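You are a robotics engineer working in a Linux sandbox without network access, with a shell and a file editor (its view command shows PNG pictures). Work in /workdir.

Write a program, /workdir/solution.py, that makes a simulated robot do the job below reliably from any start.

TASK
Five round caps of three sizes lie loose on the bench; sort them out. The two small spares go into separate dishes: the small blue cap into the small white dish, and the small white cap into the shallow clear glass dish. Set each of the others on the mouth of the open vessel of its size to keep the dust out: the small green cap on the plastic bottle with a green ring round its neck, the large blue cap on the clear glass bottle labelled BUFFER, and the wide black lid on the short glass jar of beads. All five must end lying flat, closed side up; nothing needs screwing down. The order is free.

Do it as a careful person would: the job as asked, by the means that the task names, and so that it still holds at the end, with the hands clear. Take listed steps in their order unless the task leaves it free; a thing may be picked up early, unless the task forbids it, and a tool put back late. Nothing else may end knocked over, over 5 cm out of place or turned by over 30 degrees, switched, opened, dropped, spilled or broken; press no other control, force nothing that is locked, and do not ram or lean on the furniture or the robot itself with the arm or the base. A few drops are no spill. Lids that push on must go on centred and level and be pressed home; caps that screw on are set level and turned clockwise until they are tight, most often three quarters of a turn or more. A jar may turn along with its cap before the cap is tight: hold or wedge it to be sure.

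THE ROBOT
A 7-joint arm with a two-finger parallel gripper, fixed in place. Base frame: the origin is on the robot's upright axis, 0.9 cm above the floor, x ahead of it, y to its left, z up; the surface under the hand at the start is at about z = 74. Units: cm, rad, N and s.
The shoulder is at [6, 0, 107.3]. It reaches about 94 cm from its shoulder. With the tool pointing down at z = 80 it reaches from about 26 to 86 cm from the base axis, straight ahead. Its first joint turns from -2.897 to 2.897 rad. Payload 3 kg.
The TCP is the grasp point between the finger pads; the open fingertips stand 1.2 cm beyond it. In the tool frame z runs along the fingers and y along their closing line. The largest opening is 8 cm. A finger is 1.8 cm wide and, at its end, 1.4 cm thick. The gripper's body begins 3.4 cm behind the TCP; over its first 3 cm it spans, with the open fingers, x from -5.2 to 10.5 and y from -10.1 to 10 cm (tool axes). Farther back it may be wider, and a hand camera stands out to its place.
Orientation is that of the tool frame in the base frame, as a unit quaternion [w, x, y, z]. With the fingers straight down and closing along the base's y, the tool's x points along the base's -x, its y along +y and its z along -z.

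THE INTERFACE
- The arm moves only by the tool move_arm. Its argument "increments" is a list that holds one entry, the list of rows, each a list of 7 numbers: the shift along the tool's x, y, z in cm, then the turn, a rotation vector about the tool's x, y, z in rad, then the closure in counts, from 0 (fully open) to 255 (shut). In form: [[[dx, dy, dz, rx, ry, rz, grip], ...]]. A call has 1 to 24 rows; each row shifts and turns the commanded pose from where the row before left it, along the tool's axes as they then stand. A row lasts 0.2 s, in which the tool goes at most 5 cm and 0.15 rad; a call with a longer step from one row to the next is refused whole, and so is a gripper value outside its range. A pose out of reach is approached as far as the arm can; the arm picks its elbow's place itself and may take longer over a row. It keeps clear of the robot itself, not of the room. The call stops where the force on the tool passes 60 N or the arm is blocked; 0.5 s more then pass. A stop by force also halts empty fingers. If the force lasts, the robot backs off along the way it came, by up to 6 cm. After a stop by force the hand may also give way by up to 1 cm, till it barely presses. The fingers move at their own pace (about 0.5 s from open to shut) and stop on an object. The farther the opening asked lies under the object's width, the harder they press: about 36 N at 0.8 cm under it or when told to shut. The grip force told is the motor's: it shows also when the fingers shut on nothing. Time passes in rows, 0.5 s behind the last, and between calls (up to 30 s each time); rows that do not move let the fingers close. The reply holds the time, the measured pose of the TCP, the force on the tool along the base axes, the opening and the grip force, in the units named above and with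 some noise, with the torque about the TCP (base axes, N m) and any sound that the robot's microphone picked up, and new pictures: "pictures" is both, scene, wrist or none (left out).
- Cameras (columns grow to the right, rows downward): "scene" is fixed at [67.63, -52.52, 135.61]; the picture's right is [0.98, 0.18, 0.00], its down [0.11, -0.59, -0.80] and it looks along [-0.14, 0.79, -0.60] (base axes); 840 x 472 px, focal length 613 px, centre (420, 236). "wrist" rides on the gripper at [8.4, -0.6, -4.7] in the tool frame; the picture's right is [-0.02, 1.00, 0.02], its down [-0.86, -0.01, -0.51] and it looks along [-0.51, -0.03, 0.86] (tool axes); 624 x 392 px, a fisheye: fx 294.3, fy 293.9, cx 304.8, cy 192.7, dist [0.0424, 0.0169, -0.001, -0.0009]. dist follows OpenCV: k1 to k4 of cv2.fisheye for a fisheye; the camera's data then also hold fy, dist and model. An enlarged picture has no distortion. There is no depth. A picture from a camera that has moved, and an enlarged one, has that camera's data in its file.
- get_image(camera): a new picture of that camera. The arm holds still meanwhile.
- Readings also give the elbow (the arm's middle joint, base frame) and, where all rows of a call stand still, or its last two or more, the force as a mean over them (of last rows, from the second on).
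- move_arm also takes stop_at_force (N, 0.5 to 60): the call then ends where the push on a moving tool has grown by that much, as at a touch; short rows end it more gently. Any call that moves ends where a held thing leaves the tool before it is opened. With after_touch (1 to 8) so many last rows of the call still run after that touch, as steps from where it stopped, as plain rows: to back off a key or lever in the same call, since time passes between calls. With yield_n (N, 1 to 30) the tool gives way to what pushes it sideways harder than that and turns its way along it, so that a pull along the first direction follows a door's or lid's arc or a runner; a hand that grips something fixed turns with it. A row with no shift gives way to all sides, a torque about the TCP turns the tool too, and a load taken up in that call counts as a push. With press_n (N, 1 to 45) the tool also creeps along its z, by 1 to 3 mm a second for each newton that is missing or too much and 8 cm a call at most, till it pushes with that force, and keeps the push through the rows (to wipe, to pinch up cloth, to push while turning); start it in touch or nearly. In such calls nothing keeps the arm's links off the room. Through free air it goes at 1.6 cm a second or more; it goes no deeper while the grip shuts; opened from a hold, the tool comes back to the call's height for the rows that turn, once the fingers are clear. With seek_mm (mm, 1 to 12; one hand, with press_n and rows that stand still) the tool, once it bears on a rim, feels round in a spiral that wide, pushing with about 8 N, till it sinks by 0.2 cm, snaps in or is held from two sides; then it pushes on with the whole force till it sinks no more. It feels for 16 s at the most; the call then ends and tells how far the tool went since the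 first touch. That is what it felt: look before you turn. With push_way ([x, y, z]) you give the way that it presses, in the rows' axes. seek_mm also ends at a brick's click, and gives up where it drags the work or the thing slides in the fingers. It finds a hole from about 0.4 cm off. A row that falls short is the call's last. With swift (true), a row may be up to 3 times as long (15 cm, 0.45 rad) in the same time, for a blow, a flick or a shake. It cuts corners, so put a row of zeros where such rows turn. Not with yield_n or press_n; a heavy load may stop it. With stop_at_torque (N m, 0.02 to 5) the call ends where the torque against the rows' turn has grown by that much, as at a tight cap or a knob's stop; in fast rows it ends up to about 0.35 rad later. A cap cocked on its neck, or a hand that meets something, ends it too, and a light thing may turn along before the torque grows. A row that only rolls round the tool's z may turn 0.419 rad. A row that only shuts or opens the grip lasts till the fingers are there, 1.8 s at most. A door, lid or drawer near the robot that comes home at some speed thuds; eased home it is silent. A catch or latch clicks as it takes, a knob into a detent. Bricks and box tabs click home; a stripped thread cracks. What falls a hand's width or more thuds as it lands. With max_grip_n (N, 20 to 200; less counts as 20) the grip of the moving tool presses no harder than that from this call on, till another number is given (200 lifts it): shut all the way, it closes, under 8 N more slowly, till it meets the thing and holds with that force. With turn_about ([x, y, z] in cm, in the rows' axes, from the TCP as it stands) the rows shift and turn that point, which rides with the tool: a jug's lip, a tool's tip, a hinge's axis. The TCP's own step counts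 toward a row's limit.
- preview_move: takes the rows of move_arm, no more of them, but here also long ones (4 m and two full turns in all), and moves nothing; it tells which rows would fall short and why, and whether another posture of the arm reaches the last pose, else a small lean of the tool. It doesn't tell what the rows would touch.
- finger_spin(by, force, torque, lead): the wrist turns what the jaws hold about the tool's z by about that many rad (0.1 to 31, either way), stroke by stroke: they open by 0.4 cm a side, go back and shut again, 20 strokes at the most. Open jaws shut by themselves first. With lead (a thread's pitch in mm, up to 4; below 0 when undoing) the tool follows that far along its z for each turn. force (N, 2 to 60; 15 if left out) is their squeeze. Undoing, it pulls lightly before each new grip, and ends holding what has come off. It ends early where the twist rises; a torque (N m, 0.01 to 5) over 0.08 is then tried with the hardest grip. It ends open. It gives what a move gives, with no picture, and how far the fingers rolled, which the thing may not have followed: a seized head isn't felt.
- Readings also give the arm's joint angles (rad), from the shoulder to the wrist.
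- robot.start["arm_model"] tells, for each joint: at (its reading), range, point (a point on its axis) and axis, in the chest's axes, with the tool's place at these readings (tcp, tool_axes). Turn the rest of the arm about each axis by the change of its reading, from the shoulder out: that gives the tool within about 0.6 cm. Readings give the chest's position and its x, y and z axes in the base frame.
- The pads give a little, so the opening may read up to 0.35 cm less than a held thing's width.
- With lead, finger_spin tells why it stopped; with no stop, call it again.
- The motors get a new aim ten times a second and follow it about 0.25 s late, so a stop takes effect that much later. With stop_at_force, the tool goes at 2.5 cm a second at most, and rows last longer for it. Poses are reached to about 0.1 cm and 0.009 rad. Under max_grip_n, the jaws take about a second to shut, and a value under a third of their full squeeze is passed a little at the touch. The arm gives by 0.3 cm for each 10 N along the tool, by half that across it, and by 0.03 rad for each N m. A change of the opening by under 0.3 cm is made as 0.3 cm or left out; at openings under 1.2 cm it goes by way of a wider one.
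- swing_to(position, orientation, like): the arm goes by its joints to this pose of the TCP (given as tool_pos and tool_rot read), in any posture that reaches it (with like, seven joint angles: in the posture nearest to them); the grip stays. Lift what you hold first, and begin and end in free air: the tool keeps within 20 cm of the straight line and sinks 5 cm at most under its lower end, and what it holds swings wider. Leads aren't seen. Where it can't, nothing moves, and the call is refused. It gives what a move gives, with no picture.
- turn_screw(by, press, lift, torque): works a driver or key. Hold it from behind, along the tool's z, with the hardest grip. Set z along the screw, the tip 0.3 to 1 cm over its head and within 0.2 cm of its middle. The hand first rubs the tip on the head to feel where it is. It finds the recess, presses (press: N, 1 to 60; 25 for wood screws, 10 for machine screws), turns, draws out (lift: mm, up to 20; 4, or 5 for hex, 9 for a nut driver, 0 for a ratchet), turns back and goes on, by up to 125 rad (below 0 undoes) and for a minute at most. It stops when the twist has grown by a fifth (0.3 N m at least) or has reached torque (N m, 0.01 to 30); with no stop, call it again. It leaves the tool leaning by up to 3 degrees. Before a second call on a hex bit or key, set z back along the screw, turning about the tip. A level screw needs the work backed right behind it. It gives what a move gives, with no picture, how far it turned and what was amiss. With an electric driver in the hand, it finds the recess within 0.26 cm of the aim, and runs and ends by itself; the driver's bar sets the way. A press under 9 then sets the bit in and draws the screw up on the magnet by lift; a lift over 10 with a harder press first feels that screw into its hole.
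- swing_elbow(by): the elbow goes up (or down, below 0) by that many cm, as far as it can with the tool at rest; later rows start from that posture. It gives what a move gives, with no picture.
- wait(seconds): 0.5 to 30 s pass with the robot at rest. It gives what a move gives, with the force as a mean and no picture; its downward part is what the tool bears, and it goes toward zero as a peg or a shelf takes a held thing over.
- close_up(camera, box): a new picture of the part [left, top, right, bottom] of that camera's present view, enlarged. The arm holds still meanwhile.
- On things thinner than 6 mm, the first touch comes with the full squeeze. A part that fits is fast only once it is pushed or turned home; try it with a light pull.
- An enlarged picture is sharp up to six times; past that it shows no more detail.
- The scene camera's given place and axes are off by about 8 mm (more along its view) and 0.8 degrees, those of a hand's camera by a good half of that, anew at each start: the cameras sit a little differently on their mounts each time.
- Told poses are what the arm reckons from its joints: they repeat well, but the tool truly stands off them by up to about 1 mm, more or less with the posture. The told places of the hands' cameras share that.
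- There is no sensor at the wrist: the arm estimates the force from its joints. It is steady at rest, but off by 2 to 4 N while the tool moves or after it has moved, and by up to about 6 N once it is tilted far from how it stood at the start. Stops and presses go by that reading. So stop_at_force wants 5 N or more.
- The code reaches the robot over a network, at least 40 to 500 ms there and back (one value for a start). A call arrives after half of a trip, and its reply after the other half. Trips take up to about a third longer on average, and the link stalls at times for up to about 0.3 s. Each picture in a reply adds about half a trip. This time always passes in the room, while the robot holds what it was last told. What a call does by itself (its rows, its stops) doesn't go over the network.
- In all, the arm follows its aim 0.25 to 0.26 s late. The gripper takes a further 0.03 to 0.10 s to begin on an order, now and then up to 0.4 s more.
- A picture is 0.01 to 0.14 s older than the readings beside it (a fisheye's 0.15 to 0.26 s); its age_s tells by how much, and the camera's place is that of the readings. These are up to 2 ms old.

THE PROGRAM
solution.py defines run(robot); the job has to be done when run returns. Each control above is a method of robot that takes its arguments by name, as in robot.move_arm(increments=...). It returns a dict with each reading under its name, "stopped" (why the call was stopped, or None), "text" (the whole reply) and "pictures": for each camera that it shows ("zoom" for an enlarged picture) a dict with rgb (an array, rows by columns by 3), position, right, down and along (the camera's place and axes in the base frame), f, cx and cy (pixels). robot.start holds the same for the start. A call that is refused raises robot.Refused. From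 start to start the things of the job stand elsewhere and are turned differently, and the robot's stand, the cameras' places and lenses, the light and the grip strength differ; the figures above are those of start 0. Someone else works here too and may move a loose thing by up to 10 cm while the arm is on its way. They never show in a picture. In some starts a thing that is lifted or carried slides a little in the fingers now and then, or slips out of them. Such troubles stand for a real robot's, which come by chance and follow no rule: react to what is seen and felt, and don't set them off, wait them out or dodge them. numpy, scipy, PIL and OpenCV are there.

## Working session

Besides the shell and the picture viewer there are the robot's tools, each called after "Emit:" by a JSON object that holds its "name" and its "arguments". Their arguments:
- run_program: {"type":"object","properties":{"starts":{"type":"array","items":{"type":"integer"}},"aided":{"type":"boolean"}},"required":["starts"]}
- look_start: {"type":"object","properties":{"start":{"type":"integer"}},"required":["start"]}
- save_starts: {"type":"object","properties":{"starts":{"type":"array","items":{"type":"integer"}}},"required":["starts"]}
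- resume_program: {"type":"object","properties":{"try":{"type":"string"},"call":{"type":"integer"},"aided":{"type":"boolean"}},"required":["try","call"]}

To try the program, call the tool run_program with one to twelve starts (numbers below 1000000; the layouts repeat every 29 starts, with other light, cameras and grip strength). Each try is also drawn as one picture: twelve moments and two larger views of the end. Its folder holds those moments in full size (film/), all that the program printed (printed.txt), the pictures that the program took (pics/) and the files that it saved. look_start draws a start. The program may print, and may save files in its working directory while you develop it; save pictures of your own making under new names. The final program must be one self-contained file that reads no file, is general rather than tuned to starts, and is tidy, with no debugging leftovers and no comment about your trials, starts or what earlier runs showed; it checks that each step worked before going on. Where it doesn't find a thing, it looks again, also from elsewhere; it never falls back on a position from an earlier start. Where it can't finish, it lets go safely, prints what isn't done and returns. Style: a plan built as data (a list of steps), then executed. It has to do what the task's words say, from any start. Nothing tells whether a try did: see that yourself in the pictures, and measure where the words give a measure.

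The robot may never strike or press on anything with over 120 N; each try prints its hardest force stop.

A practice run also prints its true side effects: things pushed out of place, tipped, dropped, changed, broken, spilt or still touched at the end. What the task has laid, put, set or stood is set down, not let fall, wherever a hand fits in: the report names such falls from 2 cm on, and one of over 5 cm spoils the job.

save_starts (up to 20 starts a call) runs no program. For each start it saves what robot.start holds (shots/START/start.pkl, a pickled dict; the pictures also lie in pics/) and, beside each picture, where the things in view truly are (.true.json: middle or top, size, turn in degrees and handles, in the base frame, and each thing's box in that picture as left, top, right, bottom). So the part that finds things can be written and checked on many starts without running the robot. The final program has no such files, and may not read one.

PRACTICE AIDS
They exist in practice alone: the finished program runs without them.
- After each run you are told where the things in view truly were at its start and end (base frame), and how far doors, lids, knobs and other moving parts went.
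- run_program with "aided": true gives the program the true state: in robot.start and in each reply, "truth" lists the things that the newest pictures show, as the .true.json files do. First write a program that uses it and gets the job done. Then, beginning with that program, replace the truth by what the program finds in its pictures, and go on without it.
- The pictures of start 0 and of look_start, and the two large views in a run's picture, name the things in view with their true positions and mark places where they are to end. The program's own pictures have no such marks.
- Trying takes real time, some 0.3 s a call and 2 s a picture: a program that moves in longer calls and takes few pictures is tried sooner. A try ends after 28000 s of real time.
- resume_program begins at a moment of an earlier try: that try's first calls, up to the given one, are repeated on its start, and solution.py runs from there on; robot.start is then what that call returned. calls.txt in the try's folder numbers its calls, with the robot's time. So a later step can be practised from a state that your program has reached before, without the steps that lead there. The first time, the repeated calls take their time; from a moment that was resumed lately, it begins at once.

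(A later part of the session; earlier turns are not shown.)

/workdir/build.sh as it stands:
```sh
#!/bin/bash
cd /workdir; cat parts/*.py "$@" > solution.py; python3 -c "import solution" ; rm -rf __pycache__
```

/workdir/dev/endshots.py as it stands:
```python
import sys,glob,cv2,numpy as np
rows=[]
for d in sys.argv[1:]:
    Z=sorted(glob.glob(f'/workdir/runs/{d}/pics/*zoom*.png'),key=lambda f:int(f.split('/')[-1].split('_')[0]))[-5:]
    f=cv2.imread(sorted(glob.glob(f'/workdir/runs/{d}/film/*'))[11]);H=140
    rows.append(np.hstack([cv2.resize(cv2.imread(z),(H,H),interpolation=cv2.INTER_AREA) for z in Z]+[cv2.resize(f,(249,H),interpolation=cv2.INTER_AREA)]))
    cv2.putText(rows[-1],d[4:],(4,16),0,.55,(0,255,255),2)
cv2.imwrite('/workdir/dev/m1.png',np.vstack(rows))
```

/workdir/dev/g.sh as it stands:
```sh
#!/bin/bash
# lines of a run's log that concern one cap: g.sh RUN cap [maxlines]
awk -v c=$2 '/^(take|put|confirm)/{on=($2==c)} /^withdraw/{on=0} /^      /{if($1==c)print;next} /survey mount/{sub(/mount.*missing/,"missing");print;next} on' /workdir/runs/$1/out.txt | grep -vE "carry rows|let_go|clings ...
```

Emit:
{"name": "resume_program", "arguments": {"try": "045_start5050", "call": 316, "aided": true}}

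```text
start 5050: the program ran to its end; ended at 490 s after 2 calls; force stops 0; side effects: none; picture: runs/046_start5050/film.png
truly, at the start (base frame, cm): bottle cap middle [58.7, -22.4, 77.2], turned -57.0 degrees; weighing dish middle [54.6, -40.8, 77.6], turned 6.0 degrees; bottle cap middle [62.1, 22.9, 77.2], turned -35.0 degrees; petri dish middle [65.8, 32.7, 77.1], turned -95.0 degrees; bottle cap middle [59.8, 13.2, 77.2], turned -76.0 degrees; sample bottle middle [79.3, 32.9, 83.9], turned 85.0 degrees; cap middle [56.6, -2.1, 77.7], turned -38.0 degrees; lab bottle middle [71.2, 2.1, 82.9], turned 169.0 degrees; jar lid middle [59.7, -10.3, 77.1], turned -54.0 degrees; bead jar middle [70.1, -7.7, 80.8], turned -70.0 degrees
truly, at the end (base frame, cm): bottle cap middle [53.9, -41.0, 77.6], turned -75.0 degrees; weighing dish middle [54.4, -40.8, 77.6], turned 6.0 degrees; bottle cap middle [66.0, 32.7, 77.6], turned -175.0 degrees; petri dish middle [65.8, 32.7, 77.1], turned -95.0 degrees; bottle cap middle [79.2, 32.8, 91.2], turned -38.0 degrees; sample bottle middle [79.2, 32.8, 83.9], turned 85.0 degrees; cap middle [71.3, 2.0, 89.0], turned -45.0 degrees; lab bottle middle [71.3, 2.0, 82.9], turned 169.0 degrees; jar lid middle [70.3, -7.5, 85.1], turned -70.0 degrees; bead jar middle [70.3, -7.5, 80.8], turned -70.0 degrees; lab beaker middle [82.9, 3.3, 80.7], turned -17.0 degrees
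truly, parts that move: top bench drawer slides from 0 (shut) to 449 (open) mm: 0 at the start, 0 to 0 on the way, 0 at the end; stirrer plate heat dial turns from 270 (shut) to 0 (open) degrees: 270 at the start, 270 to 270 on the way, 270 at the end; stirrer plate stir dial turns from 0 (shut) to 180 (open) degrees: 0 at the start, 0 to 0 on the way, 0 at the end; dial turns from 0 (shut) to 355 (open) degrees: 0 at the start, 0 to 0 on the way, 0 at the end; right glassware cupboard door turns from 0 (shut) to 108 (open) degrees: 0 at the start, 0 to 0 on the way, 0 at the end; second bench drawer slides from 0 (shut) to 449 (open) mm: 0 at the start, 0 to 0 on the way, 0 at the end; third bench drawer slides from 0 (shut) to 449 (open) mm: 0 at the start, 0 to 0 on the way, 0 at the end; lab balance tare button slides from 0 (shut) to 2 (open) mm: -0 at the start, -0 to -0 on the way, -0 at the end
[42.74, -30.78, 105.73]
[('bottle cap', [53.9, -41.0, 77.6], 0), ('bottle cap', [66.0, 32.7, 77.6], 0), ('bottle cap', [79.2, 32.8, 91.2], 0), ('sample bottle', [79.2, 32.8, 83.9], 0), ('cap', [71.3, 2.0, 89.0], 0), ('lab bottle', [71.3, 2.0, 82.9], 0)]
```

View /workdir/dev/m1.png

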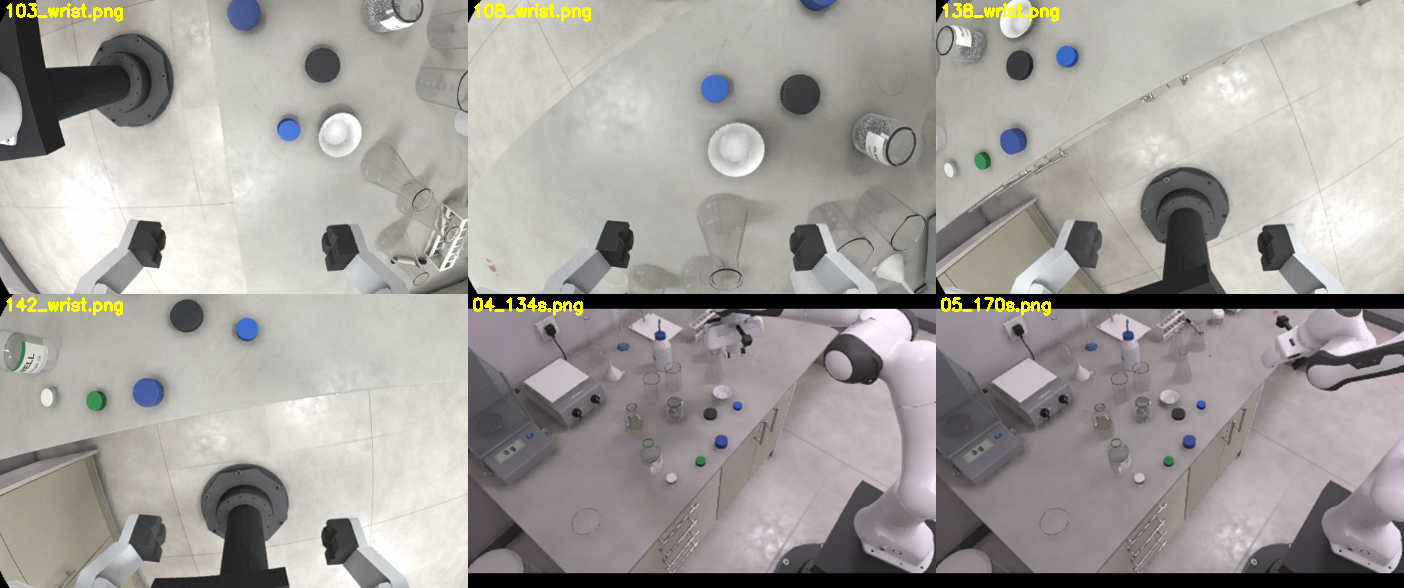

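```bash
cd /workdir && ./build.sh dev/tail.py
```

```text
(no output)
```

Emit:
{"name": "run_program", "arguments": {"starts": [5054], "aided": true}}

```text
start 5054: the program ran to its end; ended at 437 s after 324 calls; force stops 0; side effects: none; picture: runs/047_start5054/film.png
truly, at the start (base frame, cm): bottle cap middle [59.2, 24.5, 85.7], turned -67.0 degrees; weighing dish middle [74.2, 18.1, 86.1], turned -32.0 degrees; bottle cap middle [33.8, 56.7, 85.7], turned -43.0 degrees; petri dish middle [18.7, 63.6, 85.6], turned 126.0 degrees; bottle cap middle [33.0, 45.8, 85.7], turned -86.0 degrees; sample bottle middle [43.6, 58.7, 93.2], turned -82.0 degrees; cap middle [46.2, 39.3, 86.2], turned -97.0 degrees; lab bottle middle [54.7, 46.3, 92.0], turned -168.0 degrees; jar lid middle [52.6, 31.6, 85.6], turned -5.0 degrees; bead jar middle [61.2, 33.1, 89.7], turned 18.0 degrees
truly, at the end (base frame, cm): bottle cap middle [74.7, 17.8, 86.1], turned -82.0 degrees; weighing dish middle [74.2, 18.1, 86.1], turned -32.0 degrees; bottle cap middle [18.7, 63.6, 86.1], turned -28.0 degrees; petri dish middle [18.7, 63.6, 85.6], turned 126.0 degrees; bottle cap middle [43.7, 58.8, 101.4], turned -88.0 degrees; sample bottle middle [43.7, 58.8, 93.2], turned -81.0 degrees; cap middle [54.7, 46.4, 98.9], turned -97.0 degrees; lab bottle middle [54.7, 46.4, 92.0], turned -168.0 degrees; jar lid middle [61.2, 33.1, 94.6], turned 100.0 degrees; bead jar middle [61.2, 33.1, 89.7], turned 18.0 degrees; lab beaker middle [64.6, 45.2, 90.2], turned -36.0 degrees
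truly, parts that move: top bench drawer slides from 0 (shut) to 503 (open) mm: 0 at the start, 0 to 0 on the way, 0 at the end; stirrer plate stir dial turns from 0 (shut) to 180 (open) degrees: 0 at the start, 0 to 0 on the way, 0 at the end; stirrer plate heat dial turns from 270 (shut) to 0 (open) degrees: 270 at the start, 270 to 270 on the way, 270 at the end
All five caps are sorted.
```

```bash
cd /workdir && ./build.sh; cmp solution.py dev/old/solution_v9.py; dev/g.sh 047_start5054 lid 75; grep -h "^ *jar" runs/047_start5054/out.txt; python3 - <<'E'
import glob,re,numpy as np
R=[]
for f in glob.glob('runs/*/out.txt'):
    cur=None
    for l in open(f):
        if l.startswith(('put','take','confirm')):cur=l.split()[:2];z=None
        m=re.search(r'pinpoint jar .* s=([\d.]+).* z (-?[\d.]+)',l)
        if m:s,z=float(m[1]),float(m[2])
        m=re.search(r'feel True ([\d.-]+)',l)
        if m and cur==['put','lid'] and z is not None:R.append((round(float(m[1])/(.78*s),2),z))
print(sorted(R))
E
```

```text
 survey missing []
 lid [52.6 31.57 85.6 ] s=1.124 lean=0.0 err [-0. -0.03] z 0.00 tilt 0
take lid jar | t=229 call 172 pic 44
 approach bite 1.40 tilt 40 mark 1.07 None shift [0. 0. 0.]
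 elbow lack -0.0 forearm off 0.1 0.3
 pinpoint lid [52.6 31.56 85.6 ] s=1.124 lean=0.0 err [ 0. -0.04] z -0.00 tilt 0 sup [1.] pic 45 hollow 0.85
 pinpoint lid [52.6 31.56 85.64] s=1.122 lean=0.0 err [-0. -0.04] z 0.04 tilt 0 sup [1. 1.] pic 46 hollow 1.13
 check_grip lid [52.56 31.52 87.59] s=1.122 lean=0.0 err [-0.04 0.02] z -0.01 tilt 0 local [-0.44 0.03 0.95] w 5.62 sup 0.98 pic 47
 elbow lack 0.3 forearm off 0.9 3.8
 pinpoint jar [61.21 33.11 92.99] s=1.131 lean=0.0 err [0.01 0.01] z -0.07 tilt 0 sup [1.] pic 49
 pinpoint jar [61.21 33.11 92.99] s=1.131 lean=0.0 err [0.01 0.01] z -0.07 tilt 0 sup [1. 0.] pic 50
 check_grip lid [61.27 33.08 96.96] s=1.122 lean=0.1 err [ 0.07 -0.02] z -0.04 tilt 0 local [-0.46 0.01 0.97] w 5.62 sup 0.86 pic 51
 STOP stopped in row 12: force [61.25, 32.84, 95.58] [0.4, -1.8, 0.2] 5.62
 feel True 0.90
 best_fit [ 0.01 -0.05 0.02] lean 0.5 sup 1.00 hollow 0.64
 best_fit [ 0.01 -0.06 0.03] lean 0.4 sup 0.94 hollow 0.76
      jar [61.19 33.12 92.99] s=1.129 lean=0.0 err [-0.01  0.02] z -0.07 tilt 0
[(-0.22, -0.02), (-0.18, -0.02), (0.01, -0.02), (0.03, -0.02), (0.23, 0.03), (0.3, 0.03), (0.46, 0.03), (0.77, -0.02), (0.87, -0.04), (0.9, -0.06), (0.9, -0.02), (0.93, -0.09), (0.96, -0.11), (0.96, -0.06), (0.98, -0.04), (0.99, -0.06), (1.0, -0.05), (1.01, -0.15), (1.01, -0.03), (1.02, -0.07), (1.02, -0.0), (1.03, -0.01), (1.03, 0.0), (1.04, 0.05), (1.04, 0.12), (1.05, 0.02), (1.05, 0.09), (1.06, -0.09), (1.07, -0.03), (1.07, -0.02), (1.07, -0.01), (1.07, 0.04), (1.07, 0.05), (1.08, -0.14), (1.08, -0.08), (1.1, 0.1), (1.13, 0.0), (1.15, -0.06), (1.17, 0.02), (1.17, 0.03)]
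```

```bash
cd /workdir && python3 - <<'E'
import glob,cv2,numpy as np
P=sorted(glob.glob('runs/045_start5054/pics/*zoom*.png'),key=lambda f:int(f.split('/')[-1].split('_')[0]))
def f(p):
    im=cv2.resize(cv2.imread(p),(280,280),interpolation=cv2.INTER_AREA);cv2.putText(im,p.split('/')[-1][:3],(4,16),0,.55,(0,255,255),2);return im
print(len(P))
I=[17,18,19,20,21,22,23,27,31,37]
cv2.imwrite('dev/m1.png',np.vstack([np.hstack([f(P[i]) for i in I[:5]]),np.hstack([f(P[i]) for i in I[5:]])]))
E
```

```text
70
```

View /workdir/dev/m1.png

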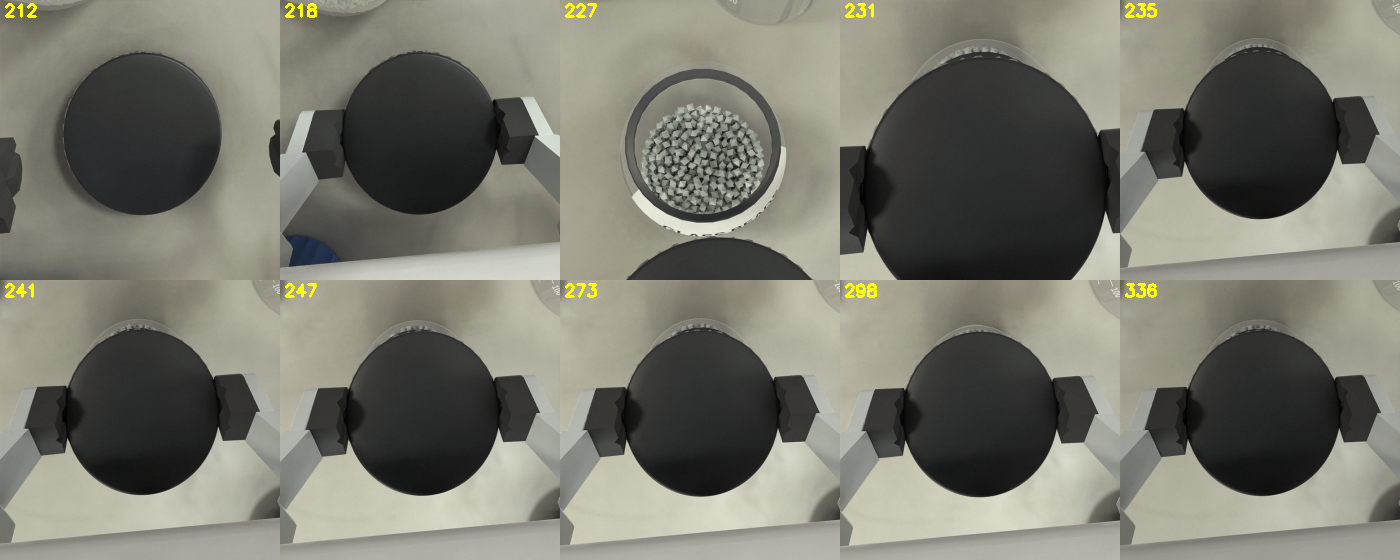

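Emit:
{"name": "run_program", "arguments": {"starts": [5055,5056,5057,5058,5059,5060,5061]}}

```text
start 5055: the program ran to its end; ended at 422 s after 322 calls; force stops 0; side effects: none; picture: runs/048_start5055/film.png
truly, at the start (base frame, cm): bottle cap middle [43.3, 38.0, 77.6], turned 17.0 degrees; weighing dish middle [66.0, 30.8, 77.9], turned 123.0 degrees; bottle cap middle [18.8, 68.7, 77.6], turned -88.0 degrees; petri dish middle [15.4, 81.1, 77.5], turned -125.0 degrees; bottle cap middle [26.2, 59.6, 77.6], turned 12.0 degrees; sample bottle middle [28.5, 73.4, 84.4], turned -94.0 degrees; cap middle [35.4, 54.9, 78.1], turned -18.0 degrees; lab bottle middle [35.9, 84.4, 83.4], turned 141.0 degrees; jar lid middle [45.6, 51.9, 77.5], turned 4.0 degrees; bead jar middle [53.3, 47.0, 81.3], turned -42.0 degrees
truly, at the end (base frame, cm): bottle cap middle [66.0, 30.8, 78.0], turned -1.0 degrees; weighing dish middle [66.0, 30.8, 77.9], turned 123.0 degrees; bottle cap middle [15.5, 80.9, 78.0], turned -46.0 degrees; petri dish middle [15.5, 81.0, 77.5], turned -125.0 degrees; bottle cap middle [28.5, 73.3, 92.0], turned 13.0 degrees; sample bottle middle [28.5, 73.3, 84.4], turned -94.0 degrees; cap middle [35.9, 84.4, 89.7], turned 32.0 degrees; lab bottle middle [35.9, 84.4, 83.4], turned 141.0 degrees; jar lid middle [53.3, 47.0, 85.7], turned -26.0 degrees; bead jar middle [53.3, 47.0, 81.3], turned -42.0 degrees; conical flask middle [66.4, 52.5, 84.1], turned -26.0 degrees
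truly, parts that move: top bench drawer slides from 0 (shut) to 460 (open) mm: 0 at the start, 0 to 0 on the way, 0 at the end; stirrer plate stir dial turns from 0 (shut) to 180 (open) degrees: 0 at the start, 0 to 0 on the way, 0 at the end; stirrer plate heat dial turns from 270 (shut) to 0 (open) degrees: 270 at the start, 270 to 270 on the way, 270 at the end; left glassware cupboard door turns from 0 (shut) to 108 (open) degrees: 0 at the start, 0 to 0 on the way, 0 at the end; dial turns from 0 (shut) to 355 (open) degrees: 0 at the start, 0 to 0 on the way, 0 at the end; lab balance tare button slides from 0 (shut) to 2 (open) mm: -0 at the start, -0 to -0 on the way, -0 at the end
All five caps are sorted.

start 5056: the program ran to its end; ended at 455 s after 316 calls; force stops 0; side effects: none; picture: runs/048_start5056/film.png
truly, at the start (base frame, cm): bottle cap middle [59.8, 46.2, 86.4], turned 44.0 degrees; weighing dish middle [69.8, 41.0, 86.8], turned 32.0 degrees; bottle cap middle [15.5, 42.7, 86.4], turned -41.0 degrees; petri dish middle [24.4, 52.1, 86.3], turned -157.0 degrees; bottle cap middle [22.4, 37.9, 86.4], turned -33.0 degrees; sample bottle middle [5.0, 78.6, 94.0], turned 165.0 degrees; cap middle [32.5, 45.3, 87.0], turned 19.0 degrees; lab bottle middle [8.5, 65.7, 92.8], turned -55.0 degrees; jar lid middle [39.7, 41.0, 86.4], turned -54.0 degrees; bead jar middle [44.3, 53.3, 90.5], turned -24.0 degrees
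truly, at the end (base frame, cm): bottle cap middle [69.5, 40.7, 86.9], turned 32.0 degrees; weighing dish middle [69.7, 41.0, 86.8], turned 32.0 degrees; bottle cap middle [24.4, 52.1, 86.9], turned 65.0 degrees; petri dish middle [24.4, 52.2, 86.3], turned -157.0 degrees; bottle cap middle [5.3, 78.6, 102.3], turned 112.0 degrees; sample bottle middle [5.3, 78.6, 94.0], turned 165.0 degrees; cap middle [8.5, 65.7, 99.8], turned 5.0 degrees; lab bottle middle [8.5, 65.7, 92.8], turned -55.0 degrees; jar lid middle [44.4, 53.4, 95.4], turned -45.0 degrees; bead jar middle [44.4, 53.4, 90.5], turned -24.0 degrees
truly, parts that move: stirrer plate heat dial turns from 270 (shut) to 0 (open) degrees: 270 at the start, 270 to 270 on the way, 270 at the end; stirrer plate stir dial turns from 0 (shut) to 180 (open) degrees: 0 at the start, 0 to 0 on the way, 0 at the end; lab balance tare button slides from 0 (shut) to 2 (open) mm: -0 at the start, -0 to -0 on the way, -0 at the end; lab balance side door slides from 0 (shut) to 115 (open) mm: 0 at the start, 0 to 0 on the way, 0 at the end
All five caps are sorted.

start 5057: the program ran to its end; ended at 480 s after 317 calls; force stops 0; side effects: none; picture: runs/048_start5057/film.png
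truly, at the start (base frame, cm): bottle cap middle [57.6, 34.2, 76.4], turned -84.0 degrees; weighing dish middle [69.9, 24.9, 76.7], turned -21.0 degrees; bottle cap middle [23.7, 57.5, 76.4], turned -57.0 degrees; petri dish middle [15.1, 77.0, 76.3], turned 141.0 degrees; bottle cap middle [35.7, 54.7, 76.4], turned -1.0 degrees; sample bottle middle [27.1, 74.2, 83.1], turned 37.0 degrees; cap middle [38.5, 44.9, 76.9], turned -5.0 degrees; lab bottle middle [48.4, 52.4, 82.0], turned -41.0 degrees; jar lid middle [52.7, 45.0, 76.3], turned -84.0 degrees; bead jar middle [66.4, 38.3, 80.0], turned -70.0 degrees
truly, at the end (base frame, cm): bottle cap middle [69.5, 25.3, 76.8], turned -100.0 degrees; weighing dish middle [69.9, 24.9, 76.7], turned -21.0 degrees; bottle cap middle [15.1, 77.1, 76.8], turned -70.0 degrees; petri dish middle [15.1, 77.0, 76.3], turned 141.0 degrees; bottle cap middle [27.2, 74.1, 90.3], turned 34.0 degrees; sample bottle middle [27.2, 74.1, 83.1], turned 37.0 degrees; cap middle [48.5, 52.4, 88.2], turned -7.0 degrees; lab bottle middle [48.5, 52.4, 82.0], turned -42.0 degrees; jar lid middle [66.3, 38.3, 84.3], turned -129.0 degrees; bead jar middle [66.3, 38.3, 80.0], turned -70.0 degrees; conical flask middle [66.7, 48.2, 82.9], turned 2.0 degrees
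truly, parts that move: top bench drawer slides from 0 (shut) to 446 (open) mm: 0 at the start, 0 to 0 on the way, 0 at the end; stirrer plate stir dial turns from 0 (shut) to 180 (open) degrees: 0 at the start, 0 to 0 on the way, 0 at the end; stirrer plate heat dial turns from 270 (shut) to 0 (open) degrees: 270 at the start, 270 to 270 on the way, 270 at the end; dial turns from 0 (shut) to 355 (open) degrees: 0 at the start, 0 to 0 on the way, 0 at the end; left glassware cupboard door turns from 0 (shut) to 108 (open) degrees: 0 at the start, 0 to 0 on the way, 0 at the end; second bench drawer slides from 0 (shut) to 446 (open) mm: 0 at the start, 0 to 0 on the way, 0 at the end; third bench drawer slides from 0 (shut) to 446 (open) mm: 0 at the start, 0 to 0 on the way, 0 at the end; lab balance tare button slides from 0 (shut) to 2 (open) mm: -0 at the start, -0 to -0 on the way, -0 at the end
All five caps are sorted.

start 5058: the program ran to its end; ended at 462 s after 320 calls; force stops 0; side effects: none; picture: runs/048_start5058/film.png
truly, at the start (base frame, cm): bottle cap middle [43.6, 28.0, 83.2], turned 8.0 degrees; weighing dish middle [68.9, 12.4, 83.6], turned -133.0 degrees; bottle cap middle [14.8, 49.1, 83.2], turned -21.0 degrees; petri dish middle [10.4, 81.6, 83.1], turned -21.0 degrees; bottle cap middle [25.0, 43.5, 83.2], turned -66.0 degrees; sample bottle middle [2.9, 63.2, 90.6], turned -102.0 degrees; cap middle [23.8, 34.9, 83.8], turned -31.0 degrees; lab bottle middle [13.5, 57.5, 89.5], turned -38.0 degrees; jar lid middle [34.4, 36.8, 83.2], turned -34.0 degrees; bead jar middle [26.2, 51.7, 87.2], turned 22.0 degrees; lab beaker middle [39.1, 56.3, 87.5], turned 89.0 degrees; lab beaker middle [49.4, 54.7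, 87.5], turned -27.0 degrees; conical flask middle [58.5, 41.8, 90.3], turned 23.0 degrees
truly, at the end (base frame, cm): bottle cap middle [68.9, 12.3, 83.7], turned -94.0 degrees; weighing dish middle [68.9, 12.3, 83.6], turned -133.0 degrees; bottle cap middle [10.4, 81.7, 83.7], turned 94.0 degrees; petri dish middle [10.4, 81.6, 83.1], turned -21.0 degrees; bottle cap middle [2.9, 63.2, 98.6], turned -12.0 degrees; sample bottle middle [2.9, 63.2, 90.6], turned -102.0 degrees; cap middle [13.5, 57.5, 96.3], turned -74.0 degrees; lab bottle middle [13.5, 57.5, 89.5], turned -38.0 degrees; jar lid middle [26.3, 51.9, 92.0], turned -19.0 degrees; bead jar middle [26.3, 51.9, 87.2], turned 22.0 degrees; conical flask middle [80.1, 27.3, 90.3], turned -59.0 degrees; conical flask middle [58.5, 41.8, 90.3], turned 23.0 degrees; conical flask middle [73.1, 36.9, 90.3], turned -24.0 degrees; stirring rod middle [82.7, 13.9, 82.8], turned -36.0 degrees
truly, parts that move: stirrer plate heat dial turns from 270 (shut) to 0 (open) degrees: 270 at the start, 270 to 270 on the way, 270 at the end; stirrer plate stir dial turns from 0 (shut) to 180 (open) degrees: 0 at the start, 0 to 0 on the way, 0 at the end; lab balance tare button slides from 0 (shut) to 2 (open) mm: -0 at the start, -0 to -0 on the way, -0 at the end; lab balance side door slides from 0 (shut) to 112 (open) mm: 0 at the start, 0 to 0 on the way, 0 at the end; burette stopcock turns from 0 (shut) to 90 (open) degrees: 0 at the start, 0 to 0 on the way, 0 at the end
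All five caps are sorted.

start 5059: the program ran to its end; ended at 498 s after 315 calls; force stops 0; side effects: none; picture: runs/048_start5059/film.png
truly, at the start (base frame, cm): bottle cap middle [43.5, 30.8, 76.4], turned -6.0 degrees; weighing dish middle [63.6, 12.2, 76.8], turned 165.0 degrees; bottle cap middle [23.4, 50.9, 76.4], turned -98.0 degrees; petri dish middle [10.1, 75.0, 76.3], turned 156.0 degrees; bottle cap middle [26.4, 43.7, 76.4], turned -55.0 degrees; sample bottle middle [38.5, 58.1, 83.2], turned -159.0 degrees; cap middle [37.5, 48.5, 76.9], turned -11.0 degrees; lab bottle middle [41.9, 74.8, 82.2], turned -178.0 degrees; jar lid middle [46.1, 40.9, 76.4], turned -56.0 degrees; bead jar middle [33.4, 34.3, 80.1], turned -134.0 degrees; lab beaker middle [52.9, 55.5, 79.9], turned -9.0 degrees; conical flask middle [62.7, 46.3, 82.7], turned -24.0 degrees
truly, at the end (base frame, cm): bottle cap middle [63.5, 11.9, 76.8], turned -32.0 degrees; weighing dish middle [63.6, 12.2, 76.8], turned 165.0 degrees; bottle cap middle [10.1, 75.4, 76.8], turned -81.0 degrees; petri dish middle [10.1, 75.0, 76.3], turned 156.0 degrees; bottle cap middle [38.5, 58.2, 90.6], turned -57.0 degrees; sample bottle middle [38.5, 58.2, 83.2], turned -159.0 degrees; cap middle [41.9, 74.8, 88.4], turned -5.0 degrees; lab bottle middle [41.9, 74.8, 82.2], turned -178.0 degrees; jar lid middle [33.3, 34.0, 84.5], turned -49.0 degrees; bead jar middle [33.3, 34.0, 80.1], turned -133.0 degrees
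truly, parts that move: top bench drawer slides from 0 (shut) to 454 (open) mm: 0 at the start, 0 to 0 on the way, 0 at the end; stirrer plate heat dial turns from 270 (shut) to 0 (open) degrees: 270 at the start, 270 to 270 on the way, 270 at the end; stirrer plate stir dial turns from 0 (shut) to 180 (open) degrees: 0 at the start, 0 to 0 on the way, 0 at the end; lab balance tare button slides from 0 (shut) to 2 (open) mm: -0 at the start, -0 to -0 on the way, -0 at the end; dial turns from 0 (shut) to 355 (open) degrees: 0 at the start, 0 to 0 on the way, 0 at the end
All five caps are sorted.

start 5060: the program ran to its end; ended at 552 s after 354 calls; force stops 0; side effects: none; picture: runs/048_start5060/film.png
truly, at the start (base frame, cm): bottle cap middle [61.2, 31.1, 84.5], turned -56.0 degrees; weighing dish middle [75.3, 40.6, 84.9], turned 65.0 degrees; bottle cap middle [19.8, 38.7, 84.5], turned 55.0 degrees; petri dish middle [0.0, 69.2, 84.4], turned -148.0 degrees; bottle cap middle [27.2, 42.2, 84.5], turned -55.0 degrees; sample bottle middle [21.4, 72.4, 91.9], turned -95.0 degrees; cap middle [37.4, 31.7, 85.0], turned -37.0 degrees; lab bottle middle [36.3, 47.0, 90.7], turned -37.0 degrees; jar lid middle [49.5, 39.0, 84.5], turned -17.0 degrees; bead jar middle [63.4, 38.7, 88.5], turned 151.0 degrees; lab beaker middle [35.9, 62.7, 88.7], turned 94.0 degrees; lab beaker middle [47.1, 66.0, 88.7], turned -27.0 degrees; stirrer plate stir dial middle [18.1, 81.8, 88.8], turned to 0.0 degrees (shut 0.0, open 180.0)
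truly, at the end (base frame, cm): bottle cap middle [75.4, 40.5, 84.9], turned 157.0 degrees; weighing dish middle [75.3, 40.6, 84.9], turned 65.0 degrees; bottle cap middle [-0.2, 69.3, 84.9], turned 153.0 degrees; petri dish middle [0.0, 69.2, 84.4], turned -148.0 degrees; bottle cap middle [21.5, 72.3, 99.9], turned -39.0 degrees; sample bottle middle [21.5, 72.3, 91.9], turned -95.0 degrees; cap middle [36.3, 47.0, 97.5], turned -25.0 degrees; lab bottle middle [36.3, 47.0, 90.7], turned -37.0 degrees; jar lid middle [63.4, 38.7, 93.2], turned -26.0 degrees; bead jar middle [63.4, 38.7, 88.5], turned 150.0 degrees
truly, parts that move: stirrer plate stir dial turns from 0 (shut) to 180 (open) degrees: 0 at the start, 0 to 0 on the way, 0 at the end; stirrer plate heat dial turns from 270 (shut) to 0 (open) degrees: 270 at the start, 270 to 270 on the way, 270 at the end; lab balance side door slides from 0 (shut) to 112 (open) mm: 0 at the start, 0 to 0 on the way, 0 at the end; top bench drawer slides from 0 (shut) to 492 (open) mm: 0 at the start, 0 to 0 on the way, 0 at the end; lab balance tare button slides from 0 (shut) to 2 (open) mm: -0 at the start, -0 to -0 on the way, -0 at the end; second bench drawer slides from 0 (shut) to 492 (open) mm: 0 at the start, 0 to 0 on the way, 0 at the end; left glassware cupboard door turns from 0 (shut) to 108 (open) degrees: 0 at the start, 0 to 0 on the way, 0 at the end
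All five caps are sorted.

start 5061: the program ran to its end; ended at 513 s after 403 calls; force stops 0; side effects: none; picture: runs/048_start5061/film.png
truly, at the start (base frame, cm): bottle cap middle [45.2, 35.6, 83.1], turned -97.0 degrees; weighing dish middle [65.0, 40.5, 83.5], turned -41.0 degrees; bottle cap middle [23.9, 62.7, 83.1], turned 6.0 degrees; petri dish middle [3.2, 87.6, 83.0], turned -26.0 degrees; bottle cap middle [28.4, 54.7, 83.1], turned -77.0 degrees; sample bottle middle [37.0, 86.8, 90.4], turned -64.0 degrees; cap middle [27.9, 45.7, 83.6], turned -79.0 degrees; lab bottle middle [40.0, 54.8, 89.3], turned 138.0 degrees; jar lid middle [38.7, 40.7, 83.1], turned -42.0 degrees; bead jar middle [55.6, 29.3, 87.1], turned -91.0 degrees
truly, at the end (base frame, cm): bottle cap middle [65.0, 40.5, 83.5], turned 6.0 degrees; weighing dish middle [65.0, 40.5, 83.5], turned -41.0 degrees; bottle cap middle [3.1, 87.5, 83.5], turned 140.0 degrees; petri dish middle [3.2, 87.6, 83.0], turned -26.0 degrees; bottle cap middle [36.9, 86.7, 98.4], turned -26.0 degrees; sample bottle middle [36.9, 86.7, 90.4], turned -64.0 degrees; cap middle [40.1, 54.8, 96.0], turned -86.0 degrees; lab bottle middle [40.1, 54.8, 89.3], turned 138.0 degrees; jar lid middle [55.6, 29.3, 91.8], turned -63.0 degrees; bead jar middle [55.6, 29.3, 87.1], turned -92.0 degrees; lab beaker middle [57.6, 59.5, 87.0], turned -24.0 degrees; conical flask middle [67.6, 55.4, 90.0], turned -78.0 degrees
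truly, parts that move: top bench drawer slides from 0 (shut) to 490 (open) mm: 0 at the start, 0 to 0 on the way, 0 at the end; stirrer plate stir dial turns from 0 (shut) to 180 (open) degrees: 0 at the start, 0 to 0 on the way, 0 at the end; stirrer plate heat dial turns from 270 (shut) to 0 (open) degrees: 270 at the start, 270 to 270 on the way, 270 at the end; left glassware cupboard door turns from 0 (shut) to 108 (open) degrees: 0 at the start, 0 to 0 on the way, 0 at the end; second bench drawer slides from 0 (shut) to 490 (open) mm: 0 at the start, 0 to 0 on the way, 0 at the end; lab balance tare button slides from 0 (shut) to 2 (open) mm: -0 at the start, -0 to -0 on the way, -0 at the end; third bench drawer slides from 0 (shut) to 490 (open) mm: 0 at the start, 0 to 0 on the way, 0 at the end
All five caps are sorted.
```

```bash
cd /workdir && cmp solution.py dev/old/solution_v9.py; python3 dev/endshots.py $(ls runs | grep ^048_)
```

```text
(no output)
```

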